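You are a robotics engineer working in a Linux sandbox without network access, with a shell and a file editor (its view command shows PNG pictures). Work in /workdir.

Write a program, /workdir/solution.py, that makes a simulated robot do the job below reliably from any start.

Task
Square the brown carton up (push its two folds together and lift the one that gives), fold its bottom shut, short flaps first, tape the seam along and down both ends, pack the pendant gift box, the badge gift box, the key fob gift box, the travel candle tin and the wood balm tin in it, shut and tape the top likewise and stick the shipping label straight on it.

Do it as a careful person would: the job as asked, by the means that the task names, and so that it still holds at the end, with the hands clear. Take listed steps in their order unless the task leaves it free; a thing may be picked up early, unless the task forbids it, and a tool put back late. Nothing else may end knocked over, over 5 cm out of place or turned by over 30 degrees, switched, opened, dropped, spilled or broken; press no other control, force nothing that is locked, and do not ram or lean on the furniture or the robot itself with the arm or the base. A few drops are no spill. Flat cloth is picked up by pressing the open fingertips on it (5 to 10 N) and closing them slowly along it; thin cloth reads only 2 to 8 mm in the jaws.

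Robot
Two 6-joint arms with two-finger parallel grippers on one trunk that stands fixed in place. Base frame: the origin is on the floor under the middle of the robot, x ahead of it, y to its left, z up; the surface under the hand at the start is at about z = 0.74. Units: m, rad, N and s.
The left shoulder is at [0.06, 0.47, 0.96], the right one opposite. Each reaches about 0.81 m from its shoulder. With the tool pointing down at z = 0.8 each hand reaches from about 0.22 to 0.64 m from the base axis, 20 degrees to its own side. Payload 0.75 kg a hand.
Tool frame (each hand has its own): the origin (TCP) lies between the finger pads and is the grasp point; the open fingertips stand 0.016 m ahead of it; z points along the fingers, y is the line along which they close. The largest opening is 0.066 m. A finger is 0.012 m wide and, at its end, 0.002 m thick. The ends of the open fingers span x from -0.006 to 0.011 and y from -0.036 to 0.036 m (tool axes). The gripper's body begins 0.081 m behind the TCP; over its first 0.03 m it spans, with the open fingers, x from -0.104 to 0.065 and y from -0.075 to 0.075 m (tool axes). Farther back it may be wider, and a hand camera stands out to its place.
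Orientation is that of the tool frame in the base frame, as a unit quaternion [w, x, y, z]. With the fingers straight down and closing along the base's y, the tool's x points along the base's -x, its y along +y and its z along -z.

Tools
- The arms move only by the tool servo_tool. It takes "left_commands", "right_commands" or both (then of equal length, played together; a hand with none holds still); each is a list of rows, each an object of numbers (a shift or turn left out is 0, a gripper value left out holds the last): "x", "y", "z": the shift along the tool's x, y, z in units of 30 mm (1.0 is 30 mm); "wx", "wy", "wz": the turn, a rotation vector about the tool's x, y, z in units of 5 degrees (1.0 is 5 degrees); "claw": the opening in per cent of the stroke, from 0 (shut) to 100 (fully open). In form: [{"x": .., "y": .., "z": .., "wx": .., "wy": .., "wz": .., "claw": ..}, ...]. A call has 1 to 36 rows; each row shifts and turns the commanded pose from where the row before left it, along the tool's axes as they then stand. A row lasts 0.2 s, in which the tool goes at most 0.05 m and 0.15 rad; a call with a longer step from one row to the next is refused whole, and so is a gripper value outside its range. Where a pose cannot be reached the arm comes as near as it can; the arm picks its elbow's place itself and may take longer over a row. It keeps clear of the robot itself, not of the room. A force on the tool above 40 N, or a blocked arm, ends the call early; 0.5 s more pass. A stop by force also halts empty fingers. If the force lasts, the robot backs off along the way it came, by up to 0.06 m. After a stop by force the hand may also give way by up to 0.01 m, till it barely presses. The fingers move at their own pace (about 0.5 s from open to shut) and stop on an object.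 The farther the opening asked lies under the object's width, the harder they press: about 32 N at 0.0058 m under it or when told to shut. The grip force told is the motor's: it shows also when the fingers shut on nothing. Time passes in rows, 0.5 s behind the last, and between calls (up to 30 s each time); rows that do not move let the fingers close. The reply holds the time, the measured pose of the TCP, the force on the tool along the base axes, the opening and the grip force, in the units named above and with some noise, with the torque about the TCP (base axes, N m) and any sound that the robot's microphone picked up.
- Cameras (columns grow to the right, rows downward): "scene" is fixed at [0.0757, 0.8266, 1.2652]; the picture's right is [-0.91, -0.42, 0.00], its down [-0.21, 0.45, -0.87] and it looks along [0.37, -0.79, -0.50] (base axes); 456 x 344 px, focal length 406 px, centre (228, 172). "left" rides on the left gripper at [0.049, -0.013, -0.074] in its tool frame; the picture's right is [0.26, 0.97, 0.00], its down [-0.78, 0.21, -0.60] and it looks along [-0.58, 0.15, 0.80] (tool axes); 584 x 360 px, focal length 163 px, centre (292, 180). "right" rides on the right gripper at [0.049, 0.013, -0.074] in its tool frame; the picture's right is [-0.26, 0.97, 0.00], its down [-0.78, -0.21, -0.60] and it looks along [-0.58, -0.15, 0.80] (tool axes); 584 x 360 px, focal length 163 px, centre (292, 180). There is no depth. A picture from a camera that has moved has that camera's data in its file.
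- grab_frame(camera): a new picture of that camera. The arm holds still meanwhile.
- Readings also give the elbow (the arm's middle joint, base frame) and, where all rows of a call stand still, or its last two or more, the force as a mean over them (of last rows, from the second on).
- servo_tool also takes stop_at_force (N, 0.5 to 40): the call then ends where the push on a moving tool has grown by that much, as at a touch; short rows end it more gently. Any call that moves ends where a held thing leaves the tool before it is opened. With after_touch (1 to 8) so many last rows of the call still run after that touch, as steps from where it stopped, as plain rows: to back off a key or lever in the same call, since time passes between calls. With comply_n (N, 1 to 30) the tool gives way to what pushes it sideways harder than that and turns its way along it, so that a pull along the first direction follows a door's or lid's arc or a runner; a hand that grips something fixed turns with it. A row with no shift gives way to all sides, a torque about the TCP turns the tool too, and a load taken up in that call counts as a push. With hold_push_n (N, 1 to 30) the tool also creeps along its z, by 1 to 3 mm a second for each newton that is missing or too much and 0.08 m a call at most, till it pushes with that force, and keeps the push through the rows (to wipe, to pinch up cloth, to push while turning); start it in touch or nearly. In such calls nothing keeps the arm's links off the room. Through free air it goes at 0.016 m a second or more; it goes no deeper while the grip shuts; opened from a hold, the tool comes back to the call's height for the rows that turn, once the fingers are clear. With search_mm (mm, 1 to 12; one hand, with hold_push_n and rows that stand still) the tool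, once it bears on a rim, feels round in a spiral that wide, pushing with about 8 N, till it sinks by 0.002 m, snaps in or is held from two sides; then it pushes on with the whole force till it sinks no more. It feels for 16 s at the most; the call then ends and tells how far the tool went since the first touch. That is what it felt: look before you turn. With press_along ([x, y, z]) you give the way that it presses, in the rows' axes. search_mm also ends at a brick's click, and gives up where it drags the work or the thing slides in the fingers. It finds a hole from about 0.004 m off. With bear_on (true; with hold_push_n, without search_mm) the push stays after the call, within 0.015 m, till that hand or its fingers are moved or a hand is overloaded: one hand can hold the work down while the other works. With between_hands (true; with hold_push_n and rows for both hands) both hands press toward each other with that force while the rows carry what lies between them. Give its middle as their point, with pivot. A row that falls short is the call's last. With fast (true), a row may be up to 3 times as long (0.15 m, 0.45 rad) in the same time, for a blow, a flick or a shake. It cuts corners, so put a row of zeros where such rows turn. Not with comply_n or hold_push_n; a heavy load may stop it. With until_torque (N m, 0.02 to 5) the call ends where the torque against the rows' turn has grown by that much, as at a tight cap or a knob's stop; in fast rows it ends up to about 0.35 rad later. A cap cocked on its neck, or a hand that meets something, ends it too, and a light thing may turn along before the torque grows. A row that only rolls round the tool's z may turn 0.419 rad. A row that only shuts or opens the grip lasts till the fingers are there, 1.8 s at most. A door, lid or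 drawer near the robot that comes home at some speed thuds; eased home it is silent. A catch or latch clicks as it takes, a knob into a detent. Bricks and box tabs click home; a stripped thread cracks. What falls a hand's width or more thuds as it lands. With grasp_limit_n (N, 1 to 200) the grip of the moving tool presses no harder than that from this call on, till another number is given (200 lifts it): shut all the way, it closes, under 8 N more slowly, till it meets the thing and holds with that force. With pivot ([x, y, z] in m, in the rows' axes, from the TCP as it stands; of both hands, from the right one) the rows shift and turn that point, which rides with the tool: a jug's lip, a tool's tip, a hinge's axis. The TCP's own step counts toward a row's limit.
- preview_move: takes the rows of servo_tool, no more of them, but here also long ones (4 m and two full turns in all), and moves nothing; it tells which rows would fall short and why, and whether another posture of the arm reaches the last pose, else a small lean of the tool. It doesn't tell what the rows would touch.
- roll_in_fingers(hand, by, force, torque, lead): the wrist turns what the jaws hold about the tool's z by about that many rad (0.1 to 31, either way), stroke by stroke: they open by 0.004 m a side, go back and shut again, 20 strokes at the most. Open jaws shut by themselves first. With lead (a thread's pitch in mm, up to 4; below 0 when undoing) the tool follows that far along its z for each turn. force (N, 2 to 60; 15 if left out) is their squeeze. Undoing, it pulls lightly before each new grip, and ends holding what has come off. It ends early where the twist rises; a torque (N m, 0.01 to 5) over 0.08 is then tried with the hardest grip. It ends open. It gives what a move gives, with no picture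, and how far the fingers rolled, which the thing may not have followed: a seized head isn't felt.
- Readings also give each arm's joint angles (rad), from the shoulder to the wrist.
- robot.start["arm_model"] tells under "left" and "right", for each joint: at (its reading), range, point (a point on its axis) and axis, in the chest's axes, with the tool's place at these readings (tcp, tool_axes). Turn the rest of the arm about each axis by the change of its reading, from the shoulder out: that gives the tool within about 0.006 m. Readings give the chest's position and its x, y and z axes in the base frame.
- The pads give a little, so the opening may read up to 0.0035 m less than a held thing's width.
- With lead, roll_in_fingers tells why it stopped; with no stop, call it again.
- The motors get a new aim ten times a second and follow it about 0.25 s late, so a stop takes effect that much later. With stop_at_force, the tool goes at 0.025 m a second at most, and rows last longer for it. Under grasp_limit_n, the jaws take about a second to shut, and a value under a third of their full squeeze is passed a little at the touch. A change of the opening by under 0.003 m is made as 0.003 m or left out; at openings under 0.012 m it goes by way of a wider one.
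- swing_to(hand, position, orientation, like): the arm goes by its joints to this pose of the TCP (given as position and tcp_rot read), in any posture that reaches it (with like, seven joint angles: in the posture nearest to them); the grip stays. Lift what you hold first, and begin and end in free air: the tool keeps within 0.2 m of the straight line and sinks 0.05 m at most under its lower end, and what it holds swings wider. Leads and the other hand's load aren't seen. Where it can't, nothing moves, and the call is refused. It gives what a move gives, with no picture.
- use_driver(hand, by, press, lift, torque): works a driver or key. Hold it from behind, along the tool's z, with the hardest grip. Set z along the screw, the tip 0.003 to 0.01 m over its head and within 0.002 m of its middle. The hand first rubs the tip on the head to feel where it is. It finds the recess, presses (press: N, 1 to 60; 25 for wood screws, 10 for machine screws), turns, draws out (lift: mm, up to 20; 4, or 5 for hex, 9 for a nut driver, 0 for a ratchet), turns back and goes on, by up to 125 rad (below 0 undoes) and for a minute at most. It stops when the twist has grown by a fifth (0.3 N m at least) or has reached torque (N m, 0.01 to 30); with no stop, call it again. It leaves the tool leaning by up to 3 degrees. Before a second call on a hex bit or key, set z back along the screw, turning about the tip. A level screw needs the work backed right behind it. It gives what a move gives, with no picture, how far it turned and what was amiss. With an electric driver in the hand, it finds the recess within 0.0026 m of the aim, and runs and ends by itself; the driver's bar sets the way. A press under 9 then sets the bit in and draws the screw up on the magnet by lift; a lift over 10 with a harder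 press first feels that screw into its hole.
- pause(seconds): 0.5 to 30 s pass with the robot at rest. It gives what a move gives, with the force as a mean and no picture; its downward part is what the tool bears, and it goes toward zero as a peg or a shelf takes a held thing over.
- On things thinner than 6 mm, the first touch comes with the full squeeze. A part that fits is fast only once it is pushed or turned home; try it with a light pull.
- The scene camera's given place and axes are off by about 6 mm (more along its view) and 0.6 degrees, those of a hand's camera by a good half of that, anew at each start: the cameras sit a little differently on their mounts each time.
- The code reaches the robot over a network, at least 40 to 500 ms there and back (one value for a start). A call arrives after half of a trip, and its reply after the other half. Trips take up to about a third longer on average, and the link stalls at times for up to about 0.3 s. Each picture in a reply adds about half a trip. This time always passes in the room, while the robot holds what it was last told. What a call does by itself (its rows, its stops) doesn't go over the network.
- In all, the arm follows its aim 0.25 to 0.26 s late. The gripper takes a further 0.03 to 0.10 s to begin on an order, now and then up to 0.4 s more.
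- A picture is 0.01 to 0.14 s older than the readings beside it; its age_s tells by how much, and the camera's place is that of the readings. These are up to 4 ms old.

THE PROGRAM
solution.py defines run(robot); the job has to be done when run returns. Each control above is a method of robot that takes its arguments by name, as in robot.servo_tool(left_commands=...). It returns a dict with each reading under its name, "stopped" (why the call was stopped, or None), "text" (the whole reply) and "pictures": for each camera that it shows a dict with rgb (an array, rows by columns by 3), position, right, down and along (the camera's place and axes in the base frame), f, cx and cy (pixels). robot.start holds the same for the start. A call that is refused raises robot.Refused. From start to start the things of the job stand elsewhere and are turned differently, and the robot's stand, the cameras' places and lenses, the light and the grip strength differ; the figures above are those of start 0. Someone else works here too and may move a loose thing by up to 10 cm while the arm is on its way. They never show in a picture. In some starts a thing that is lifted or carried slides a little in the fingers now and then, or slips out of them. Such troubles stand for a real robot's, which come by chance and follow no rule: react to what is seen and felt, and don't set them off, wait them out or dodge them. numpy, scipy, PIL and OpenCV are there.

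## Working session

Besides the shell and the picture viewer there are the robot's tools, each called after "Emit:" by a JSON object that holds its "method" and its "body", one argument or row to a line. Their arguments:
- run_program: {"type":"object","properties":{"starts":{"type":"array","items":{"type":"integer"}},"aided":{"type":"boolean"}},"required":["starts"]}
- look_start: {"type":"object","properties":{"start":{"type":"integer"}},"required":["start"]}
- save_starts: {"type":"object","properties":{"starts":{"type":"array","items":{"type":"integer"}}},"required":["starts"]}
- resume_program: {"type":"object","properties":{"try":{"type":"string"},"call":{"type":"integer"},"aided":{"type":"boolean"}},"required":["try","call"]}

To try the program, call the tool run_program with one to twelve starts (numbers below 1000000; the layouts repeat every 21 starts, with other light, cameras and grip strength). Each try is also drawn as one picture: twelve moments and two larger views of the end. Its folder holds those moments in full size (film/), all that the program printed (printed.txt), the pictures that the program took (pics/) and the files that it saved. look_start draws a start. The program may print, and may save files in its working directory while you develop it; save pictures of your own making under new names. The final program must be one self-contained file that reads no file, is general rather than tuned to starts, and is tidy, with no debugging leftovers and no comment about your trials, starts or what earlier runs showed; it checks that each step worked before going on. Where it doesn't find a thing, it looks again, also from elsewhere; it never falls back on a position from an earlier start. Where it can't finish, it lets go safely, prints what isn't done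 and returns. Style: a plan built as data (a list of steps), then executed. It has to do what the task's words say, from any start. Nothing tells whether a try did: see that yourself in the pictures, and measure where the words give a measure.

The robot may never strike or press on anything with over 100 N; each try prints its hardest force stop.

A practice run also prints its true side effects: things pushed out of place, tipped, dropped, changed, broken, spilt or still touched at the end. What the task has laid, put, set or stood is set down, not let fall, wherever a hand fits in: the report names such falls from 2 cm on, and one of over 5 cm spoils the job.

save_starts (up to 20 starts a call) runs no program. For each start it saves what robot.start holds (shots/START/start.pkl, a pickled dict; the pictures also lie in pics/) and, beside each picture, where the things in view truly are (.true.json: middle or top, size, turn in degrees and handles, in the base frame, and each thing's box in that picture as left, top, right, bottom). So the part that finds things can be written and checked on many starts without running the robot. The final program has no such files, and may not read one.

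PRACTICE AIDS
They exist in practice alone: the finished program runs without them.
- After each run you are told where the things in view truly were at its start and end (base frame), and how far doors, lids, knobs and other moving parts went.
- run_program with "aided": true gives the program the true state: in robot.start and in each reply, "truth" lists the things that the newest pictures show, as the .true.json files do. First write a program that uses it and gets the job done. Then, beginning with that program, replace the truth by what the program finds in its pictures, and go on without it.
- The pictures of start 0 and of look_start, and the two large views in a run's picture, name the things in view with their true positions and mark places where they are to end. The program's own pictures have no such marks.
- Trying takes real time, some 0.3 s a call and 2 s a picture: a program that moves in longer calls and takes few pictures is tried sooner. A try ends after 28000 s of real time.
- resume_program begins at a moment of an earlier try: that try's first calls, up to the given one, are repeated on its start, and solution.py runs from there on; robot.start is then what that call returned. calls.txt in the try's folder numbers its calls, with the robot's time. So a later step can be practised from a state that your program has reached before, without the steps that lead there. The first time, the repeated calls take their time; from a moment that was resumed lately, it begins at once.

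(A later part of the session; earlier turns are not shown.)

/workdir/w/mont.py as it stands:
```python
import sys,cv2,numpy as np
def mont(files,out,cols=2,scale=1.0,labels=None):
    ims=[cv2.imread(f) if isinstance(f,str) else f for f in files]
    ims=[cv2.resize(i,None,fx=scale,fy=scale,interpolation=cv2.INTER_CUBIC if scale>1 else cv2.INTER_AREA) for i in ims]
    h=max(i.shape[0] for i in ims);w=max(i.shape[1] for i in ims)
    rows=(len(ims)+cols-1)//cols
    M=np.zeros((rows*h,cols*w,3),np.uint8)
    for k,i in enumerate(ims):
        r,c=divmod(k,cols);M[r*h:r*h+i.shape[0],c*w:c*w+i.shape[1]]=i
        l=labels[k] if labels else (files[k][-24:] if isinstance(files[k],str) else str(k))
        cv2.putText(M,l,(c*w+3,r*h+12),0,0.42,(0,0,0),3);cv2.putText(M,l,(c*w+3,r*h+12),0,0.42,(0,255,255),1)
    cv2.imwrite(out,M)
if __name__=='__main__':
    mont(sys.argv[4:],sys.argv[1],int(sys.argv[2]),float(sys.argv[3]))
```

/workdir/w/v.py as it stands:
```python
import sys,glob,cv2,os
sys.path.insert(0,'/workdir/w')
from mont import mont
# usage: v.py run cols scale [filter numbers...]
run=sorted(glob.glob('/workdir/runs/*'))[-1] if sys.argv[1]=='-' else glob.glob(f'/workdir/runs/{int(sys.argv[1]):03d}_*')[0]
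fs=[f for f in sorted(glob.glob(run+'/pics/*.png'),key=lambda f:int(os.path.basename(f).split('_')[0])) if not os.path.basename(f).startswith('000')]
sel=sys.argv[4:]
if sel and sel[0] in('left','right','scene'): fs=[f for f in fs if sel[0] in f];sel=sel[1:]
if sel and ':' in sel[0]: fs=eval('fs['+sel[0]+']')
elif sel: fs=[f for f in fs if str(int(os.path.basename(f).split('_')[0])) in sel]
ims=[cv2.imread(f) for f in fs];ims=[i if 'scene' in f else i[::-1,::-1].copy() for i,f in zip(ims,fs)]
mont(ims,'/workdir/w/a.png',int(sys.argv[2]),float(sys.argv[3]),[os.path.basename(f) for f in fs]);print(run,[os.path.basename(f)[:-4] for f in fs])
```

Emit:
{"method": "run_program", "body": {
  "starts": [0,1,2,3,6,8],
  "aided": true
}}

```text
start 0: the program ran to its end; ended at 1249 s after 626 calls; force stops 1, the hardest at 40 N; side effects: none; picture: runs/089_start0/film.png
truly, at the start (base frame, m): brown carton middle [0.369, 0.123, 0.742], turned -97.0 degrees; pendant gift box middle [0.305, 0.301, 0.753], turned -88.0 degrees; brown carton inside top [0.325, 0.128, 0.818], turned -97.0 degrees; badge gift box middle [0.337, 0.39, 0.756], turned -115.0 degrees; key fob gift box middle [0.374, 0.298, 0.751], turned -90.0 degrees; travel candle tin middle [0.453, 0.42, 0.759], turned -74.0 degrees; wood balm tin middle [0.322, -0.409, 0.752], turned -76.0 degrees; shipping label middle [0.559, 0.384, 0.815], turned -76.0 degrees; brown carton back bottom flap middle [0.262, -0.015, 0.751], turned to 0.0 degrees (shut 90.0, open 0.0); brown carton back wall middle [0.35, -0.026, 0.751], turned to 178.0 degrees (shut 90.0, open 0.0); brown carton left bottom flap middle [0.289, 0.168, 0.748], turned to 0.0 degrees (shut 90.0, open 0.0); brown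 carton left wall middle [0.373, 0.157, 0.748], turned to 2.0 degrees (shut 90.0, open 0.0); label feeder middle [0.584, 0.39, 0.777], turned -76.0 degrees; brown carton back top flap middle [0.439, -0.037, 0.751], turned to 0.0 degrees (shut 90.0, open 0.0); brown carton front bottom flap middle [0.281, 0.133, 0.742], turned to 0.0 degrees (shut 90.0, open 0.0); brown carton left top flap middle [0.457, 0.147, 0.748], turned to 0.0 degrees (shut 90.0, open 0.0)
truly, at the end (base frame, m): brown carton middle [0.48, -0.012, 0.792], turned -43.0 degrees; shipping label middle [0.454, -0.048, 0.845], turned -133.0 degrees; red tape gun middle [0.448, -0.286, 0.769], turned 5.0 degrees; label feeder middle [0.584, 0.39, 0.777], turned -76.0 degrees; brown carton back wall middle [0.379, -0.127, 0.792], turned to 92.4 degrees (shut 90.0, open 0.0); brown carton back top flap middle [0.406, -0.1, 0.843], turned to 90.3 degrees (shut 90.0, open 0.0); brown carton right wall middle [0.511, -0.146, 0.792], turned to 87.6 degrees (shut 90.0, open 0.0); brown carton back bottom flap middle [0.406, -0.1, 0.742], turned to 90.0 degrees (shut 90.0, open 0.0); brown carton front top flap middle [0.454, -0.039, 0.843], turned to 90.4 degrees (shut 90.0, open 0.0); brown carton left top flap middle [0.377, -0.018, 0.836], turned to 95.4 degrees (shut 90.0, open 0.0)
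truly, parts that move: brown carton back bottom flap turns from 90 (shut) to 0 (open) degrees: 0 at the start, 0 to 90.5 on the way, 90 at the end; brown carton back wall turns from 90 (shut) to 0 (open) degrees: 178 at the start, 45 to 178 on the way, 92.4 at the end; brown carton left bottom flap turns from 90 (shut) to 0 (open) degrees: 0 at the start, 0 to 172 on the way, 90.1 at the end; brown carton left wall turns from 90 (shut) to 0 (open) degrees: 2 at the start, 2 to 135 on the way, 87.6 at the end; brown carton back top flap turns from 90 (shut) to 0 (open) degrees: 0 at the start, -78.7 to 90.5 on the way, 90.3 at the end; brown carton front bottom flap turns from 90 (shut) to 0 (open) degrees: 0 at the start, 0 to 90.5 on the way, 90.2 at the end; brown carton left top flap turns from 90 (shut) to 0 (open) degrees: 0 at the start, 0 to 172 on the way, 95.4 at the end; brown carton front top flap turns from 90 (shut) to 0 (open) degrees: 0 at the start, -74.6 to 90.5 on the way, 90.4 at the end
 [0] >> 35  front [0.369, 0.123, 0.742] yaw -7.0 tilt 0 est [365.3 122.1 742. ] -7.4 2 w 2.0
 m0.91 [1] >> 62  front [0.416, -0.011, 0.742] yaw -1.0 tilt 0 est [412.5 -10.7 742. ] -1.0 79 w 79.4
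 m1.02 [2] >> 77  c 388,1,866 y-0 e -3,-0,-0 0.1 w 88.5
   crease [(7.7, 19.4), (8.0, 20.4)] m0.87 [3] >> 94  c 425,-77,866 y46 e -3,3,-0 -0.0 w 88.1 rb 95
 m0.91 [4] >> 106  c 424,-76,866 y47 e -2,3,-0 0.8 w 87.4 fb 47 bb 46 rb 95
   seam [-1.  2. -3.]f3 f1 f3 f5 f3 f3  m0.84 m0.70 [5] >> 224  c 425,-76,866 y47 e -2,5,-0 0.5 w 87.5 rb 95
 m0.91 [6] >> 232  c 410,-7,866 y5 e -4,-1,-0 0.2 w 87.5 rb 95
 m0.88 m0.46 [7] >> 247  c 348,22,819 y0 e -3,0,-0 -0.1 w 87.6 lb 96 rb 94
 m0.86 m0.54 [8] >> 260  c 364,48,792 y1 e -3,0,1 -0.9 w 87.6 lb 94
 m0.87 [9] >> 271  c 364,48,792 y0 e -4,-0,1 -0.7 w 87.6 lb 94 ft -37 bt -39
    # MOVED pendant g 273 305,301,753 -88.0 -> 274 282,259,753 -87.0
Could not pack the pendant gift box: the hand has missed the pendant gift box.
   FAILED at call 282 ['pack:1476', 'pick:1466']
 >> 283  c 364,47,792 y1 e -3,0,0 -1.1 w 87.6 lb 94 bt -39
 m0.85   shows 0.71 I penda t 0 36,6,-35 [10] >> 330  c 363,48,792 y1 e -3,-1,1 -1.3 w 87.6 ft -37 bt -39 rb 92
   shows 0.87 I badge t 0 -33,1,-32 [11] >> 357  c 368,44,792 y1 e -7,3,1 -1.5 w 87.6 ft -37 bt -39 rb 92
   shows 0.76 I key f t 0 -32,5,-5 [12] >> 378  c 368,44,792 y1 e -7,3,1 -1.5 w 87.6 ft -37 bt -39 rb 92
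   shows 0.95 I trave t 0 36,3,-3 [13] >> 402  c 368,45,792 y1 e -7,3,1 -1.5 w 87.6 ft -37 bt -39 rb 92
   shows 0.71 I wood  t 0 -20,8,18 [14] >> 422  c 368,45,792 y1 e -7,3,0 -1.6 w 87.6 ft -37 bt -39
   crease [(8.3, 13.4), (8.0, 14.6)]    # MOVED pendant g 431 406,54,757 -1.0 -> 432 455,-41,757 44.0
    # MOVED badge gif 431 330,52,760 179.0 -> 432 404,-96,760 -135.0
 m0.84 [15] >> 439  c 433,-71,792 y46 e -3,2,0 -1.2 w 87.6 lt 95 ft -37 bt -39 rt 95 rb 92
 m0.84 [16] >> 449  c 431,-70,792 y47 e -2,3,0 -1.0 w 87.6 lt 95 ft 47 bt 47 rt 95 rb 92
   seam [ 1.  3. -3.]f3 f3 f3     # 499 STOP row 5 (right hand): the force on the tool passed its limit at 40 N (the re
f5 f4 f4  m0.81 m0.77 [17] >> 578  c 430,-70,792 y47 e -2,3,1 -1.0 w 87.6 lt 95 rt 95
   feeder 0.87 m0.84   hanging [-0.2 -1.1 -0.1 -2.9] 1.00
 [18]   lying [ 0.8 -1.3  0. ] 1.00
 m0.78   lying [ 1.8 -3.2  0.3] 1.00
   L 625  454,-48,845 yaw -133.0 tilt 0 size 76,114,0 z 844,845 feeder 584,390,777 -76.0 tip 350,167,1030 miss 0,-1,0 F -3,2,-0 g65.9
 [19] >> 626  c 430,-69,792 y47 e -2,3,1 -0.9 w 87.6 lt 95 rt 95

start 1: the program ran to its end; ended at 482 s after 300 calls; force stops 1, the hardest at 40 N; side effects: none; picture: runs/089_start1/film.png
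truly, at the start (base frame, m): brown carton middle [0.396, 0.104, 0.742], turned -77.0 degrees; pendant gift box middle [0.313, 0.293, 0.753], turned -87.0 degrees; brown carton inside top [0.353, 0.094, 0.818], turned -77.0 degrees; badge gift box middle [0.294, 0.399, 0.756], turned -114.0 degrees; key fob gift box middle [0.428, 0.289, 0.751], turned -84.0 degrees; travel candle tin middle [0.387, 0.386, 0.759], turned -90.0 degrees; wood balm tin middle [0.414, -0.441, 0.752], turned -93.0 degrees; shipping label middle [0.516, 0.389, 0.815], turned -98.0 degrees; label feeder middle [0.542, 0.386, 0.777], turned -98.0 degrees; brown carton back bottom flap middle [0.345, -0.062, 0.751], turned to 0.0 degrees (shut 90.0, open 0.0); brown carton front bottom flap middle [0.31, 0.084, 0.742], turned to 0.0 degrees (shut 90.0, open 0.0); brown carton left bottom flap middle [0.306, 0.119, 0.748], turned to 0.0 degrees (shut 90.0, open 0.0); brown carton back wall middle [0.431, -0.041, 0.751], turned to 178.0 degrees (shut 90.0, open 0.0); brown carton left wall middle [0.388, 0.139, 0.748], turned to 2.0 degrees (shut 90.0, open 0.0); brown carton left top flap middle [0.471, 0.158, 0.748], turned to 0.0 degrees (shut 90.0, open 0.0); brown carton back top flap middle [0.518, -0.021, 0.751], turned to 0.0 degrees (shut 90.0, open 0.0)
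truly, at the end (base frame, m): brown carton middle [0.363, -0.133, 0.866], turned -43.0 degrees; pendant gift box middle [0.313, 0.293, 0.753], turned -87.0 degrees; brown carton inside top [0.415, -0.077, 0.911], turned -43.0 degrees; badge gift box middle [0.294, 0.399, 0.756], turned -114.0 degrees; key fob gift box middle [0.428, 0.289, 0.751], turned -84.0 degrees; travel candle tin middle [0.387, 0.386, 0.759], turned -90.0 degrees; wood balm tin middle [0.414, -0.441, 0.752], turned -93.0 degrees; shipping label middle [0.516, 0.389, 0.815], turned -98.0 degrees; label feeder middle [0.542, 0.386, 0.777], turned -98.0 degrees; brown carton front bottom flap middle [0.389, -0.105, 0.917], turned to 90.5 degrees (shut 90.0, open 0.0); brown carton right wall middle [0.499, -0.156, 0.866], turned to 87.4 degrees (shut 90.0, open 0.0); red tape gun middle [0.637, -0.442, 0.767], turned 176.0 degrees; brown carton front top flap middle [0.363, -0.133, 0.778], turned to 0.7 degrees (shut 90.0, open 0.0); brown carton right top flap middle [0.499, -0.156, 0.782], turned to -0.0 degrees (shut 90.0, open 0.0); brown carton back bottom flap middle [0.447, -0.054, 0.917], turned to 90.5 degrees (shut 90.0, open 0.0); brown carton left bottom flap middle [0.363, -0.03, 0.908], turned to 97.9 degrees (shut 90.0, open 0.0)
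truly, parts that move: brown carton back bottom flap turns from 90 (shut) to 0 (open) degrees: 0 at the start, 0 to 90.6 on the way, 90.5 at the end; brown carton front bottom flap turns from 90 (shut) to 0 (open) degrees: 0 at the start, 0 to 90.5 on the way, 90.5 at the end; brown carton left bottom flap turns from 90 (shut) to 0 (open) degrees: 0 at the start, 0 to 172 on the way, 97.9 at the end; brown carton back wall turns from 90 (shut) to 0 (open) degrees: 178 at the start, 45 to 178 on the way, 92.6 at the end; brown carton left wall turns from 90 (shut) to 0 (open) degrees: 2 at the start, 2 to 135 on the way, 87.4 at the end; brown carton left top flap turns from 90 (shut) to 0 (open) degrees: 0 at the start, 0 to 0 on the way, 0 at the end; brown carton back top flap turns from 90 (shut) to 0 (open) degrees: 0 at the start, -1.3 to 1.7 on the way, 0.7 at the end; brown carton front top flap turns from 90 (shut) to 0 (open) degrees: 0 at the start, -0.3 to 1.7 on the way, 0.7 at the end
 [0] >> 35  front [0.396, 0.104, 0.742] yaw 13.0 tilt 0 est [400.5 104.2 742. ] 13.3 2 w 2.0
 m0.95 [1] >> 73  front [0.416, -0.017, 0.742] yaw 2.0 tilt 0 est [419.5 -17.1 742. ] 1.7 78 w 78.4
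 m0.93 [2] >> 88  c 375,2,866 y-5 e 5,1,-0 -0.4 w 92.2
   crease [(7.8, 20.3), (7.8, 22.7)] m0.97 [3] >> 105  c 416,-77,866 y46 e 3,-2,-0 0.5 w 88.7
 m0.95 [4] >> 117  c 416,-77,866 y46 e 3,-2,-0 1.2 w 87.4 fb 46 bb 46
   seam [ 1.  2. -1.]f3 f1 f3     # 161 STOP row 6 (right hand): the force on the tool passed its limit at 40 N (the re
f5 f4 cccf9 Could not tape the bottom: the right arm cannot reach [ 0.5 -0.3  1. ].
   FAILED at call 231 ['tape:1411', 'lay_strip:1382', 'put_gun_back:1237', 'move:756', 'solve:643']
 >> 232  c 417,-76,866 y46 e 2,-1,0 1.5 w 87.4
 m0.73 m0.74 m0.75   seam [-2.  1. -2.]Could not tape the bottom: the red tape gun is not to be found.
   FAILED at call 264 ['tape:1411', 'lay_strip:1365', 'take_gun:1216', 'approach:934', 'locate:927', 'search:923']
 >> 265  c 417,-80,866 y45 e 5,-0,-0 1.7 w 87.4
 m0.73 m0.74 m0.73 m0.80Could not tape the bottom: the red tape gun is not to be found.
   FAILED at call 291 ['tape:1411', 'lay_strip:1363', 'locate:927', 'search:923']
 >> 292  c 417,-80,866 y45 e 4,-3,-0 1.4 w 87.4
GAVE UP

start 2: the program ran to its end; ended at 436 s after 291 calls; force stops 0; side effects: none; picture: runs/089_start2/film.png
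truly, at the start (base frame, m): brown carton middle [0.48, 0.103, 0.742], turned -115.0 degrees; pendant gift box middle [0.355, 0.309, 0.753], turned -100.0 degrees; brown carton inside top [0.44, 0.122, 0.818], turned -115.0 degrees; badge gift box middle [0.441, 0.414, 0.756], turned -115.0 degrees; key fob gift box middle [0.484, 0.3, 0.751], turned -106.0 degrees; travel candle tin middle [0.577, 0.385, 0.759], turned -77.0 degrees; wood balm tin middle [0.595, -0.412, 0.752], turned -123.0 degrees; shipping label middle [0.675, 0.254, 0.815], turned -87.0 degrees; brown carton back bottom flap middle [0.336, 0.005, 0.751], turned to 0.0 degrees (shut 90.0, open 0.0); brown carton back wall middle [0.416, -0.033, 0.751], turned to 178.0 degrees (shut 90.0, open 0.0); brown carton back top flap middle [0.496, -0.071, 0.751], turned to 0.0 degrees (shut 90.0, open 0.0); brown carton front bottom flap middle [0.4, 0.141, 0.742], turned to 0.0 degrees (shut 90.0, open 0.0); brown carton left bottom flap middle [0.419, 0.171, 0.748], turned to 0.0 degrees (shut 90.0, open 0.0); brown carton left wall middle [0.496, 0.135, 0.748], turned to 2.0 degrees (shut 90.0, open 0.0); brown carton front top flap middle [0.561, 0.065, 0.742], turned to 0.0 degrees (shut 90.0, open 0.0); brown carton left top flap middle [0.572, 0.098, 0.748], turned to 0.0 degrees (shut 90.0, open 0.0)
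truly, at the end (base frame, m): brown carton middle [0.366, -0.138, 0.866], turned -43.0 degrees; pendant gift box middle [0.355, 0.309, 0.753], turned -100.0 degrees; brown carton inside top [0.419, -0.082, 0.911], turned -43.0 degrees; badge gift box middle [0.441, 0.414, 0.756], turned -115.0 degrees; key fob gift box middle [0.484, 0.3, 0.751], turned -106.0 degrees; travel candle tin middle [0.577, 0.385, 0.759], turned -77.0 degrees; wood balm tin middle [0.595, -0.412, 0.752], turned -123.0 degrees; shipping label middle [0.675, 0.254, 0.815], turned -87.0 degrees; brown carton front bottom flap middle [0.392, -0.11, 0.917], turned to 90.5 degrees (shut 90.0, open 0.0); brown carton front top flap middle [0.367, -0.137, 0.778], turned to 1.4 degrees (shut 90.0, open 0.0); brown carton right top flap middle [0.502, -0.161, 0.782], turned to -0.0 degrees (shut 90.0, open 0.0); brown carton back bottom flap middle [0.45, -0.058, 0.917], turned to 90.5 degrees (shut 90.0, open 0.0); brown carton left bottom flap middle [0.366, -0.034, 0.909], turned to 96.5 degrees (shut 90.0, open 0.0); brown carton left wall middle [0.34, -0.007, 0.866], turned to 87.5 degrees (shut 90.0, open 0.0); brown carton back wall middle [0.476, -0.03, 0.866], turned to 92.5 degrees (shut 90.0, open 0.0)
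truly, parts that move: brown carton back bottom flap turns from 90 (shut) to 0 (open) degrees: 0 at the start, 0 to 90.5 on the way, 90.5 at the end; brown carton back wall turns from 90 (shut) to 0 (open) degrees: 178 at the start, 45 to 178 on the way, 92.5 at the end; brown carton back top flap turns from 90 (shut) to 0 (open) degrees: 0 at the start, -1.6 to 0.7 on the way, 0.5 at the end; brown carton front bottom flap turns from 90 (shut) to 0 (open) degrees: 0 at the start, 0 to 90.5 on the way, 90.5 at the end; brown carton left bottom flap turns from 90 (shut) to 0 (open) degrees: 0 at the start, 0 to 172 on the way, 96.5 at the end; brown carton left wall turns from 90 (shut) to 0 (open) degrees: 2 at the start, 2 to 135 on the way, 87.5 at the end; brown carton front top flap turns from 90 (shut) to 0 (open) degrees: 0 at the start, 0 to 2 on the way, 1.4 at the end; brown carton left top flap turns from 90 (shut) to 0 (open) degrees: 0 at the start, 0 to 0 on the way, 0 at the end
 [0] >> 41  front [0.48, 0.103, 0.742] yaw -25.0 tilt 0 est [480.7 104.9 742. ] -25.5 2 w 2.0
 m0.82 m0.83 m0.83 [1] >> 69  front [0.416, -0.016, 0.742] yaw -1.0 tilt 0 est [416.8 -13.4 742. ] -0.6 77 w 77.7
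 m0.92 [2] >> 84  c 384,-3,866 y-3 e 1,3,-0 -0.5 w 91.9
   crease [(7.8, 14.0), (8.0, 20.9)] m0.90 [3] >> 101  c 420,-83,866 y46 e 3,2,-0 1.4 w 88.1 lb 96 rb 96
 m0.89 [4] >> 113  c 420,-81,866 y46 e 3,2,-0 1.3 w 87.4 lb 96 fb 46 bb 46 rb 96
   seam [ 1.  2. -2.]f1 f3 f1 f4 f4 f3     # 216 STOP row 9 (right hand): the held thing left the tool; the commanded pose is no
Could not tape the bottom: the tape gun is not in the hand as it should be.
   FAILED at call 220 ['tape:1411', 'lay_strip:1382', 'put_gun_back:1238', 'see_gun:1209']
 >> 221  c 420,-81,866 y46 e 3,2,-0 1.5 w 87.5 lb 96 rb 96
 m0.68 m0.67 m0.66 m0.67 m0.69 m0.69 m0.67 m0.68 m0.76   seam [-1.  2. -2.]Could not tape the bottom: the red tape gun is not to be found.
   FAILED at call 255 ['tape:1411', 'lay_strip:1365', 'take_gun:1216', 'approach:934', 'locate:927', 'search:923']
 >> 256  c 420,-84,866 y45 e 4,4,-0 1.5 w 87.5 lb 96
 m0.74 m0.75 m0.74 m0.74 m0.75 m0.74 m0.72 m0.76Could not tape the bottom: the red tape gun is not to be found.
   FAILED at call 282 ['tape:1411', 'lay_strip:1363', 'locate:927', 'search:923']
 >> 283  c 420,-84,866 y45 e 3,1,-0 1.7 w 87.5 lb 96
GAVE UP

start 3: the program ran to its end; ended at 901 s after 506 calls; force stops 5, the hardest at 50 N; side effects: none; picture: runs/089_start3/film.png
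truly, at the start (base frame, m): brown carton middle [0.391, 0.121, 0.742], turned -74.0 degrees; pendant gift box middle [0.346, 0.309, 0.753], turned -72.0 degrees; brown carton inside top [0.349, 0.109, 0.818], turned -74.0 degrees; badge gift box middle [0.292, 0.403, 0.756], turned -103.0 degrees; key fob gift box middle [0.441, 0.336, 0.751], turned -98.0 degrees; travel candle tin middle [0.418, 0.423, 0.759], turned -100.0 degrees; wood balm tin middle [0.551, -0.4, 0.752], turned -93.0 degrees; shipping label middle [0.555, 0.34, 0.815], turned -60.0 degrees; brown carton back bottom flap middle [0.348, -0.047, 0.751], turned to 0.0 degrees (shut 90.0, open 0.0); brown carton front bottom flap middle [0.306, 0.097, 0.742], turned to 0.0 degrees (shut 90.0, open 0.0); brown carton left bottom flap middle [0.3, 0.131, 0.748], turned to 0.0 degrees (shut 90.0, open 0.0); brown carton back wall middle [0.433, -0.023, 0.751], turned to 178.0 degrees (shut 90.0, open 0.0); label feeder middle [0.577, 0.353, 0.777], turned -60.0 degrees; brown carton left wall middle [0.382, 0.155, 0.748], turned to 2.0 degrees (shut 90.0, open 0.0); brown carton left top flap middle [0.463, 0.179, 0.748], turned to 0.0 degrees (shut 90.0, open 0.0); brown carton front top flap middle [0.477, 0.146, 0.742], turned to 0.0 degrees (shut 90.0, open 0.0)
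truly, at the end (base frame, m): brown carton middle [0.411, -0.036, 0.792], turned -98.0 degrees; wood balm tin middle [0.551, -0.4, 0.752], turned -93.0 degrees; shipping label middle [0.575, 0.34, 0.815], turned -55.0 degrees; brown carton right top flap middle [0.32, -0.14, 0.877], turned to -0.2 degrees (shut 90.0, open 0.0); red tape gun middle [0.449, -0.283, 0.769], turned 5.0 degrees; label feeder middle [0.577, 0.353, 0.777], turned -60.0 degrees; brown carton right wall middle [0.32, -0.14, 0.792], turned to 87.5 degrees (shut 90.0, open 0.0); brown carton left top flap middle [0.35, 0.081, 0.877], turned to 1.2 degrees (shut 90.0, open 0.0); brown carton left wall middle [0.35, 0.082, 0.792], turned to 87.5 degrees (shut 90.0, open 0.0); brown carton front top flap middle [0.435, -0.039, 0.873], turned to -38.1 degrees (shut 90.0, open 0.0); brown carton back top flap middle [0.234, -0.018, 0.872], turned to -40.7 degrees (shut 90.0, open 0.0)
truly, parts that move: brown carton back bottom flap turns from 90 (shut) to 0 (open) degrees: 0 at the start, -1.5 to 90.6 on the way, 90.3 at the end; brown carton front bottom flap turns from 90 (shut) to 0 (open) degrees: 0 at the start, -1.5 to 90.5 on the way, 90.3 at the end; brown carton left bottom flap turns from 90 (shut) to 0 (open) degrees: 0 at the start, 0 to 172 on the way, 90 at the end; brown carton back wall turns from 90 (shut) to 0 (open) degrees: 178 at the start, 45 to 178 on the way, 92.5 at the end; brown carton left wall turns from 90 (shut) to 0 (open) degrees: 2 at the start, 2 to 135 on the way, 87.5 at the end; brown carton left top flap turns from 90 (shut) to 0 (open) degrees: 0 at the start, -0.8 to 2.6 on the way, 1.2 at the end; brown carton front top flap turns from 90 (shut) to 0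 (open) degrees: 0 at the start, -78.2 to 6 on the way, -38.1 at the end; brown carton back top flap turns from 90 (shut) to 0 (open) degrees: 0 at the start, -83 to 1.5 on the way, -40.7 at the end
 96 rb 99
 m0.92 [6] >> 236  c 411,-7,866 y4 e 1,-0,-0 0.4 w 87.4 lb 96 rb 99
 m0.93 [7] >> 251  c 347,22,819 y-0 e 1,-0,-0 -0.1 w 87.5 lb 95
 m0.89 m0.64 [8] >> 266  c 362,47,792 y1 e 1,-0,1 -1.4 w 87.5 lb 93 ft 2
 m0.92 [9] >> 277  c 361,48,792 y0 e -0,-1,1 -0.5 w 87.5 lb 93 ft -38 bt -41
   shows 0.75 I penda t 0 35,1,-35 [10] >> 302  c 360,47,792 y0 e 0,-0,1 -0.8 w 87.5 ft -38 bt -41 rb 96
   shows 0.89 I badge t 0 -34,-0,-32 [11] >> 326  c 361,45,792 y1 e -1,3,1 -0.9 w 87.5 ft -38 bt -41 rb 96
    # MOVED pendant g 336 397,48,757 0.0 -> 337 382,-13,757 -2.0
    # MOVED badge gif 336 326,47,760 180.0 -> 337 311,-12,760 178.0
    # 340 STOP row 7 (left hand): the force on the tool passed its limit at 48 N (the rea
    # 343 STOP row 4 (left hand): the force on the tool passed its limit at 50 N (the rea
    # 346 STOP row 4 (left hand): the force on the tool passed its limit at 48 N (the rea
    # 349 STOP row 4 (left hand): the force on the tool passed its limit at 48 N (the rea
    # 352 STOP row 4 (left hand): the force on the tool passed its limit at 49 N (the rea
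Could not pack the key fob gift box: stopped in row 4 (left hand): the force on the tool passed its limit at 49 N (the readings are from after the stop); the commanded pose is now the measured one.
   FAILED at call 354 ['pack:1488', 'move:757', 'play:1719', 'play:745']
 >> 355  c 347,-14,792 y-1 e 12,62,0 0.6 w 87.5 lb 91 ft -38 bt -41
    # MOVED pendant g 354 382,-13,757 -1.0 -> 375 378,-2,757 -4.0
    # MOVED badge gif 354 311,-12,760 178.0 -> 375 307,2,760 175.0
 m0.80    # MOVED pendant g 387 378,-2,757 -4.0 -> 388 371,-31,757 -7.0
    # MOVED badge gif 387 307,2,760 175.0 -> 388 300,-23,760 172.0
   shows 0.29 I key f t 90 -30,38,-21 [12] >> 399  c 335,-29,792 y-7 e 5,28,0 1.8 w 87.5 ft -38 bt -41 rb 94
   shows 0.00 I trave t 90 44,72,-20Could not pack the travel candle tin: the travel candle tin is not in its place in the carton.
   FAILED at call 423 ['pack:1499']
 >> 424  c 334,-30,792 y-7 e 5,28,1 1.5 w 87.5 ft -38 bt -41 rb 94
 m0.78Could not pack the travel candle tin: the travel candle tin is not to be found.
   FAILED at call 460 ['pack:1476', 'pick:1457', 'locate:927', 'search:923']
 >> 461  c 335,-29,792 y-7 e -0,-0,1 -1.1 w 87.5 ft -38 bt -41
 m0.76Could not pack the travel candle tin: the travel candle tin is not to be found.
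   FAILED at call 497 ['pack:1476', 'pick:1457', 'locate:927', 'search:923']
 >> 498  c 335,-29,792 y-7 e -1,0,1 -1.5 w 87.5 ft -38 bt -41
GAVE UP

start 6: the program ran to its end; ended at 446 s after 293 calls; force stops 0; side effects: none; picture: runs/089_start6/film.png
truly, at the start (base frame, m): brown carton middle [0.425, 0.105, 0.742], turned -90.0 degrees; pendant gift box middle [0.31, 0.295, 0.753], turned -86.0 degrees; brown carton inside top [0.38, 0.105, 0.818], turned -90.0 degrees; badge gift box middle [0.315, 0.39, 0.756], turned -96.0 degrees; key fob gift box middle [0.395, 0.3, 0.751], turned -93.0 degrees; travel candle tin middle [0.405, 0.4, 0.759], turned -90.0 degrees; wood balm tin middle [0.435, -0.39, 0.752], turned -90.0 degrees; shipping label middle [0.54, 0.34, 0.815], turned -90.0 degrees; brown carton back bottom flap middle [0.336, -0.045, 0.751], turned to 0.0 degrees (shut 90.0, open 0.0); label feeder middle [0.566, 0.34, 0.777], turned -90.0 degrees; brown carton back wall middle [0.425, -0.045, 0.751], turned to 178.0 degrees (shut 90.0, open 0.0); brown carton left bottom flap middle [0.34, 0.14, 0.748], turned to 0.0 degrees (shut 90.0, open 0.0); brown carton front bottom flap middle [0.336, 0.105, 0.742], turned to 0.0 degrees (shut 90.0, open 0.0); brown carton left wall middle [0.425, 0.14, 0.748], turned to 2.0 degrees (shut 90.0, open 0.0); brown carton back top flap middle [0.514, -0.045, 0.751], turned to 0.0 degrees (shut 90.0, open 0.0); brown carton left top flap middle [0.51, 0.14, 0.748], turned to 0.0 degrees (shut 90.0, open 0.0)
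truly, at the end (base frame, m): brown carton middle [0.369, -0.14, 0.866], turned -43.0 degrees; pendant gift box middle [0.31, 0.295, 0.753], turned -86.0 degrees; brown carton inside top [0.422, -0.084, 0.911], turned -43.0 degrees; badge gift box middle [0.315, 0.39, 0.756], turned -96.0 degrees; key fob gift box middle [0.395, 0.3, 0.751], turned -93.0 degrees; travel candle tin middle [0.405, 0.4, 0.759], turned -90.0 degrees; wood balm tin middle [0.435, -0.39, 0.752], turned -90.0 degrees; shipping label middle [0.54, 0.34, 0.815], turned -90.0 degrees; brown carton front bottom flap middle [0.395, -0.112, 0.917], turned to 90.5 degrees (shut 90.0, open 0.0); label feeder middle [0.566, 0.34, 0.777], turned -90.0 degrees; brown carton front top flap middle [0.37, -0.139, 0.778], turned to 1.7 degrees (shut 90.0, open 0.0); brown carton right top flap middle [0.506, -0.163, 0.782], turned to -0.0 degrees (shut 90.0, open 0.0); brown carton back bottom flap middle [0.453, -0.06, 0.917], turned to 90.5 degrees (shut 90.0, open 0.0); brown carton left bottom flap middle [0.369, -0.037, 0.909], turned to 95.9 degrees (shut 90.0, open 0.0); red tape gun middle [0.712, -0.33, 0.789], turned 141.0 degrees; brown carton left wall middle [0.342, -0.01, 0.866], turned to 87.4 degrees (shut 90.0, open 0.0)
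truly, parts that move: brown carton back bottom flap turns from 90 (shut) to 0 (open) degrees: 0 at the start, 0 to 90.5 on the way, 90.5 at the end; brown carton back wall turns from 90 (shut) to 0 (open) degrees: 178 at the start, 45 to 178 on the way, 92.6 at the end; brown carton left bottom flap turns from 90 (shut) to 0 (open) degrees: 0 at the start, 0 to 172 on the way, 95.9 at the end; brown carton front bottom flap turns from 90 (shut) to 0 (open) degrees: 0 at the start, 0 to 90.5 on the way, 90.5 at the end; brown carton left wall turns from 90 (shut) to 0 (open) degrees: 2 at the start, 2 to 135 on the way, 87.4 at the end; brown carton back top flap turns from 90 (shut) to 0 (open) degrees: 0 at the start, -0.7 to 0.6 on the way, -0.6 at the end; brown carton left top flap turns from 90 (shut) to 0 (open) degrees: 0 at the start, 0 to 0 on the way, 0 at the end; brown carton front top flap turns from 90 (shut) to 0 (open) degrees: 0 at the start, 0 to 2.5 on the way, 1.7 at the end
 [0] >> 35  front [0.425, 0.105, 0.742] yaw 0.0 tilt 0 est [425.2 102.9 742. ] -0.3 2 w 2.0
 m0.96 [1] >> 65  front [0.418, -0.013, 0.742] yaw 1.0 tilt 0 est [418.1 -13.7 742. ] 0.3 77 w 78.1
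 m0.90 [2] >> 80  c 384,2,866 y-2 e 1,-0,-0 -1.0 w 90.8
   crease [(8.2, 12.3), (8.2, 14.7)] m0.95 [3] >> 97  c 421,-78,866 y46 e -1,-1,-0 0.4 w 88.3 lb 96 rb 96
 m0.94 [4] >> 109  c 421,-78,866 y46 e -1,-1,-0 1.3 w 87.4 lb 96 fb 46 bb 46 rb 96
   seam [ 0. -0.  0.]f3 f1 f3 f6 f3 ccccf9 Could not tape the bottom: the right arm cannot reach [ 0.5 -0.3  1. ].
   FAILED at call 228 ['tape:1411', 'lay_strip:1382', 'put_gun_back:1237', 'move:756', 'solve:643']
 >> 229  c 421,-79,866 y46 e -1,0,0 1.1 w 87.5 lb 96 rb 96
 m0.65 m0.68 m0.67 m0.76   seam [-3.  0. -1.]Could not tape the bottom: the right arm cannot reach [ 0.8 -0.4  0.8].
   FAILED at call 261 ['tape:1411', 'lay_strip:1365', 'take_gun:1216', 'approach:935', 'travel:766', 'solve:643']
 >> 262  c 421,-82,866 y46 e 2,2,-0 1.2 w 87.4 lb 96
 m0.84   seam [-2.  0. -0.]Could not tape the bottom: the right arm cannot reach [ 0.8 -0.4  0.8].
   FAILED at call 282 ['tape:1411', 'lay_strip:1365', 'take_gun:1216', 'approach:935', 'travel:766', 'solve:643']
 >> 283  c 423,-86,866 y46 e 1,3,-0 1.0 w 87.4 lb 96 ft 2 rb 96
GAVE UP

start 8: the program ran to its end; ended at 713 s after 469 calls; force stops 2, the hardest at 41 N; side effects: none; picture: runs/089_start8/film.png
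truly, at the start (base frame, m): brown carton middle [0.425, 0.105, 0.742], turned -90.0 degrees; pendant gift box middle [0.31, 0.295, 0.753], turned -86.0 degrees; brown carton inside top [0.38, 0.105, 0.818], turned -90.0 degrees; badge gift box middle [0.315, 0.39, 0.756], turned -96.0 degrees; key fob gift box middle [0.395, 0.3, 0.751], turned -93.0 degrees; travel candle tin middle [0.405, 0.4, 0.759], turned -90.0 degrees; wood balm tin middle [0.435, -0.39, 0.752], turned -90.0 degrees; shipping label middle [0.54, 0.34, 0.815], turned -90.0 degrees; brown carton back bottom flap middle [0.336, -0.045, 0.751], turned to 0.0 degrees (shut 90.0, open 0.0); brown carton front bottom flap middle [0.336, 0.105, 0.742], turned to 0.0 degrees (shut 90.0, open 0.0); brown carton back wall middle [0.425, -0.045, 0.751], turned to 178.0 degrees (shut 90.0, open 0.0); brown carton left bottom flap middle [0.34, 0.14, 0.748], turned to 0.0 degrees (shut 90.0, open 0.0); label feeder middle [0.566, 0.34, 0.777], turned -90.0 degrees; brown carton left wall middle [0.425, 0.14, 0.748], turned to 2.0 degrees (shut 90.0, open 0.0); brown carton back top flap middle [0.514, -0.045, 0.751], turned to 0.0 degrees (shut 90.0, open 0.0); brown carton front top flap middle [0.514, 0.105, 0.742], turned to 0.0 degrees (shut 90.0, open 0.0)
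truly, at the end (base frame, m): brown carton middle [0.426, 0.023, 0.792], turned -89.0 degrees; travel candle tin middle [0.405, 0.4, 0.759], turned -90.0 degrees; wood balm tin middle [0.435, -0.39, 0.752], turned -90.0 degrees; shipping label middle [0.54, 0.34, 0.815], turned -90.0 degrees; red tape gun middle [0.454, -0.281, 0.769], turned 6.0 degrees; brown carton left top flap middle [0.349, 0.114, 0.874], turned to 25.5 degrees (shut 90.0, open 0.0); label feeder middle [0.566, 0.34, 0.777], turned -90.0 degrees; brown carton right top flap middle [0.351, -0.093, 0.877], turned to -0.0 degrees (shut 90.0, open 0.0); brown carton left wall middle [0.348, 0.13, 0.792], turned to 87.5 degrees (shut 90.0, open 0.0); brown carton right wall middle [0.351, -0.093, 0.792], turned to 87.5 degrees (shut 90.0, open 0.0); brown carton back top flap middle [0.248, 0.014, 0.872], turned to -41.2 degrees (shut 90.0, open 0.0); brown carton front top flap middle [0.451, 0.023, 0.872], turned to -40.0 degrees (shut 90.0, open 0.0)
truly, parts that move: brown carton back bottom flap turns from 90 (shut) to 0 (open) degrees: 0 at the start, 0 to 90.5 on the way, 90.3 at the end; brown carton front bottom flap turns from 90 (shut) to 0 (open) degrees: 0 at the start, 0 to 90.5 on the way, 90.4 at the end; brown carton back wall turns from 90 (shut) to 0 (open) degrees: 178 at the start, 45 to 178 on the way, 92.5 at the end; brown carton left bottom flap turns from 90 (shut) to 0 (open) degrees: 0 at the start, 0 to 172 on the way, 92.5 at the end; brown carton left wall turns from 90 (shut) to 0 (open) degrees: 2 at the start, 2 to 135 on the way, 87.5 at the end; brown carton back top flap turns from 90 (shut) to 0 (open) degrees: 0 at the start, -82.2 to 1.5 on the way, -41.2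 at the end; brown carton front top flap turns from 90 (shut) to 0 (open) degrees: 0 at the start, -81.8 to 1.5 on the way, -40 at the end; brown carton left top flap turns from 90 (shut) to 0 (open) degrees: 0 at the start, 0 to 62.9 on the way, 25.5 at the end
80  c 380,3,866 y-3 e 1,-1,-0 0.3 w 89.3
   crease [(7.5, 23.0), (7.8, 21.4)] m0.82 [3] >> 97  c 424,-78,866 y45 e -0,-1,-0 0.7 w 88.3
 m0.82 [4] >> 109  c 423,-80,866 y46 e 0,1,-0 1.5 w 87.4 fb 46 bb 46
   seam [-2.  2. -3.]f3 f2 f3 f4 f3 f3  m0.90 [5] >> 228  c 423,-79,866 y45 e -2,0,-0 0.9 w 87.4
 m0.87 [6] >> 236  c 410,-7,866 y4 e -4,-2,-0 0.8 w 87.4
 m0.79 m0.34 [7] >> 250  c 344,22,819 y-1 e -0,1,-0 -0.2 w 87.4 lb 96 rb 96
 m0.71 m0.46 m0.68 m0.45 m0.71 m0.45 m0.69 m0.46 m0.73 m0.45 m0.70 m0.21 m0.69 m0.43 m0.71 m0.44 m0.72 m0.12 m0.17 m0.09 m0.22 m0.29 m0.70 m0.42 m0.07 m0.09 m0.16 m0.05 m0.02 m0.11 m0.67 m0.44 m0.78 m0.28 [8] >> 264  c 363,47,792 y-2 e -0,-0,1 -0.6 w 87.5 lb 94
 m0.72 m0.72 m0.74 m0.73 m0.73 m0.63 m0.73 m0.72 m0.33 m0.16 m0.14 m0.11 m0.08 m0.07 m0.05 m0.74 m0.72 m0.03 m0.12 m0.09 m0.08Could not open the top wide: the carton does not look as it should.
   FAILED at call 275 ['spread_long_flaps:1176', 'track:908']
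 >> 276  c 363,47,792 y-2 e -0,-1,1 -0.4 w 87.5 lb 94 ft -37 bt -39
 m0.85 m0.78 [9] >> 297  c 364,42,792 y-3 e -2,-1,1 -0.0 w 87.5 lb 94 ft -40 bt -42
   shows 0.70 I penda t 0 37,6,-35 [10] >> 323  c 363,42,792 y-2 e -1,-1,1 -0.4 w 87.5 ft -40 bt -42 rb 94
   shows 0.88 I badge t 0 -35,-2,-32 [11] >> 348  c 363,42,792 y-2 e -1,-0,1 -0.4 w 87.5 ft -40 bt -42 rb 94
    # MOVED pendant g 361 401,46,757 -3.0 -> 362 385,-10,757 -1.0
    # MOVED badge gif 361 328,42,760 -3.0 -> 362 312,-16,760 -1.0
    # 368 STOP row 7 (left hand): the force on the tool passed its limit at 40 N (the rea
    # 374 STOP row 1 (left hand): the force on the tool passed its limit at 41 N (the rea
    # 379 TEXT left hand out of reach, approached as far as the arm can: row 1 (row 1: the arm can't take that pose from this posture; short by 0.0 m and 0.052 rad)
   shows 0.00 I key f t 91 -20,75,-21Could not pack the key fob gift box: the key fob gift box is not in its place in the carton.
   FAILED at call 386 ['pack:1499']
 >> 387  c 349,18,792 y2 e 13,22,1 -4.5 w 87.5 lt 26 ft -40 bt -41 rb 93
 m0.80Could not pack the key fob gift box: the key fob gift box is not to be found.
   FAILED at call 423 ['pack:1476', 'pick:1457', 'locate:927', 'search:923']
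 >> 424  c 349,19,792 y1 e -1,-2,1 -0.3 w 87.5 lt 26 ft -40 bt -41
 m0.79Could not pack the key fob gift box: the key fob gift box is not to be found.
   FAILED at call 460 ['pack:1476', 'pick:1457', 'locate:927', 'search:923']
 >> 461  c 349,19,792 y1 e -1,-2,1 -0.2 w 87.5 lt 26 ft -40 bt -41
GAVE UP
```

View /workdir/runs/089_start0/film.png

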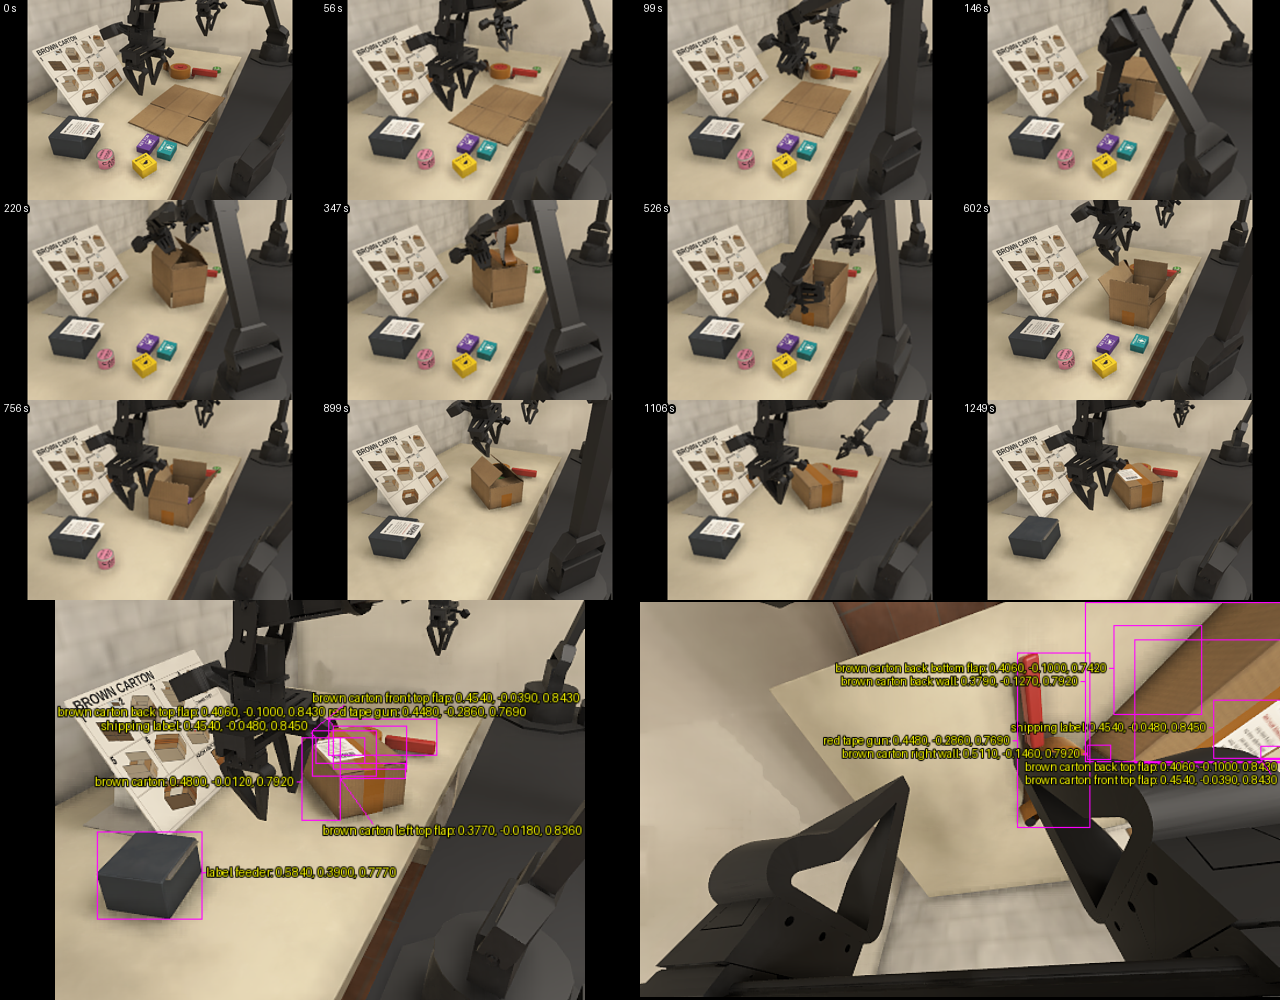

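```bash
cd /workdir; cat w/seq.py; cat /tmp/v.py; cat w/lib.py; ls runs/089_start1; sed -n 150,235p runs/089_start1/calls.txt | cut -c1-170
```

```text
exec(open('/workdir/w/lib.py').read())
for v in loadviews(sys.argv[1]):
    T=v.truth;g=T.get('red tape gun',{})
    print(v.n,v.camera[0],'gun',g.get('centre'),g.get('yaw'),g.get('tilt'),'tool',(place(v.tool['right'])*1e3).round(),'L',(place(v.tool['left'])*1e3).round(),[(k[13:],t['centre'],t.get('yaw','')) for k,t in T.items() if k in('brown carton','brown carton right wall','brown carton back wall')])
exec(open('/workdir/w/lib.py').read())
V=loadviews(sys.argv[1]);sel=[int(a) for a in sys.argv[4:]]
print([(v.n,v.camera[0]) for v in V]) if not sel else 0
V=[v for v in V if v.n in sel] if sel else V[-2:]
ims=[(v.rgb[...,::-1] if v.camera=='scene' else v.rgb[::-1,::-1,::-1]).copy() for v in V]
mont(ims,'/workdir/w/a.png',int(sys.argv[2]),float(sys.argv[3]),[f'{v.n} {v.camera}' for v in V])
import glob,pickle,time,sys,os
for f in sorted(glob.glob('/workdir/w/src/*.py')): exec(compile(open(f).read(),f,'exec'))
np.set_printoptions(suppress=True,linewidth=200,precision=2)
sys.path.insert(0,'/workdir/w')
from mont import mont
def j6(q): return np.array([q[i] for i in(0,1,3,4,5,6)])
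def mkview(pic,cam,white,joints=None):
    v=View(pic,white);v.camera=cam
    if cam!='scene': v.joints=inverse(cam,v.told@inv(MOUNT[cam]),joints) if 0 else joints;v.in_tool=inv(forward(cam,joints))@v.told
    return v
def overlay(v,shape,C,edge=None,scale=1):
    im=cv2.resize(v.rgb[...,::-1],None,fx=scale,fy=scale,interpolation=cv2.INTER_CUBIC)
    P=shape.points(C)
    for p in v.pixel(P[P[:,2]>.015]): cv2.circle(im,tuple(np.clip((p+.5)*scale,-9,9999).astype(int).tolist()),0,(255,0,0))
    if edge is not None:
        for p in edge: cv2.circle(im,tuple(((p+.5)*scale).astype(int).tolist()),1,(0,255,0))
    return im
BODY=np.vstack([block((-.002,.008),(-.035,.035),(.016,)),block((-.02,.02),(-.078,.078),(-.071,-.096)),block((.04,.062),(-.03,.03),(-.071,-.091)),block((-.115,0),(-.02,.02),(-.094,-.139)),block((-.03,.03),(-.03,.03),(-.2,))])
def loadviews(run):
    out=[]
    for d in pickle.load(open(glob.glob(f'/workdir/runs/{run}*')[0]+'/views.pkl','rb')):
        P=d['pose'];v=View(dict(rgb=d['rgb'],position=P[:3,3],right=P[:3,0],down=P[:3,1],along=P[:3,2],f=d['focal'],cx=d['centre'][0]+.5,cy=d['centre'][1]+.5),d['white'])
        v.camera=d['camera'];v.n=d['n'];v.truth={t['name']:t for t in d['truth']};v.tool=d['tool'];v.gap=d['gap'];out.append(v)
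    return out
def rectify(v,T,xs,ys,res=.0005,grid=.02,gamma=.8):
    us=np.arange(*xs,res);ws=np.arange(ys[1],ys[0],-res);U,W=np.meshgrid(us,ws)
    uv=v.pixel(v.local(apply(T,np.dstack([U,W,0*U])))).astype(np.float32)
    im=cv2.remap((255*(v.rgb[...,::-1]/255.)**gamma).astype(np.uint8),uv[...,0],uv[...,1],cv2.INTER_CUBIC)
    for u in np.arange(np.ceil(xs[0]/grid)*grid,xs[1]-res,grid):
        i=int((u-xs[0])/res);im[::5,i]=(255,0,0);cv2.putText(im,'%d'%round(u*1000),(i-12,25),0,.35,(0,0,0),1)
    for w in np.arange(np.ceil(ys[0]/grid)*grid,ys[1],grid):
        i=min(int((ys[1]-w)/res),len(ws)-1);im[i,::5]=(255,0,0);cv2.putText(im,'%d'%round(w*1000),(0,i),0,.35,(0,0,0),1)
    return im
calls.txt
film
film.png
log.pkl
pics
printed.txt
solution.py
state_1.pkl
state_2.pkl
state_3.pkl
state_4.pkl
state_5.pkl
views.pkl
150 272.2 s servo_tool
151 273.5 s servo_tool
152 274.9 s servo_tool
153 276.2 s servo_tool
154 276.4 s grab_frame
155 277.4 s servo_tool
156 278.4 s servo_tool
157 279.7 s servo_tool
158 280.6 s servo_tool
159 281.5 s servo_tool
160 282.6 s servo_tool
161 284.5 s servo_tool
162 285.4 s swing_to
163 286.4 s swing_to
164 293.6 s servo_tool
165 294.5 s servo_tool
166 294.7 s grab_frame
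167 295.8 s servo_tool
168 296.7 s servo_tool
169 297.6 s servo_tool
170 298.7 s servo_tool
171 300.3 s servo_tool
172 304.0 s servo_tool
173 305.3 s servo_tool
174 306.4 s servo_tool
175 307.8 s servo_tool
176 311.3 s servo_tool
177 313.3 s servo_tool
178 314.4 s servo_tool
179 314.6 s grab_frame
180 315.7 s servo_tool
181 316.8 s servo_tool
182 318.3 s servo_tool
183 323.7 s servo_tool
184 325.0 s servo_tool
185 329.0 s servo_tool
186 329.9 s servo_tool
187 330.1 s grab_frame
188 331.1 s servo_tool
189 332.1 s servo_tool
190 333.0 s servo_tool
191 333.9 s servo_tool
192 335.2 s servo_tool
193 336.2 s servo_tool
194 337.2 s servo_tool
195 338.1 s servo_tool
196 339.0 s servo_tool
197 340.1 s servo_tool
198 341.4 s servo_tool
199 341.7 s grab_frame
200 342.7 s servo_tool
201 343.6 s servo_tool
202 345.0 s servo_tool
203 345.9 s servo_tool
204 346.8 s servo_tool
205 347.7 s servo_tool
206 349.0 s servo_tool
207 350.2 s servo_tool
208 350.4 s grab_frame
209 351.4 s servo_tool
210 352.4 s servo_tool
211 353.5 s servo_tool
212 354.8 s servo_tool
213 355.7 s servo_tool
214 356.6 s servo_tool
215 357.7 s servo_tool
216 358.6 s servo_tool
217 359.6 s servo_tool
218 360.5 s servo_tool
219 360.7 s grab_frame
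220 362.2 s servo_tool
221 362.4 s grab_frame
222 364.0 s servo_tool
223 364.2 s grab_frame
224 365.5 s servo_tool
225 368.0 s servo_tool
226 370.1 s servo_tool
227 371.5 s servo_tool
228 372.6 s servo_tool
229 374.5 s servo_tool
230 377.4 s servo_tool
231 381.8 s servo_tool
232 382.0 s grab_frame
233 383.0 s swing_to
234 384.4 s servo_tool
235 385.3 s servo_tool
```

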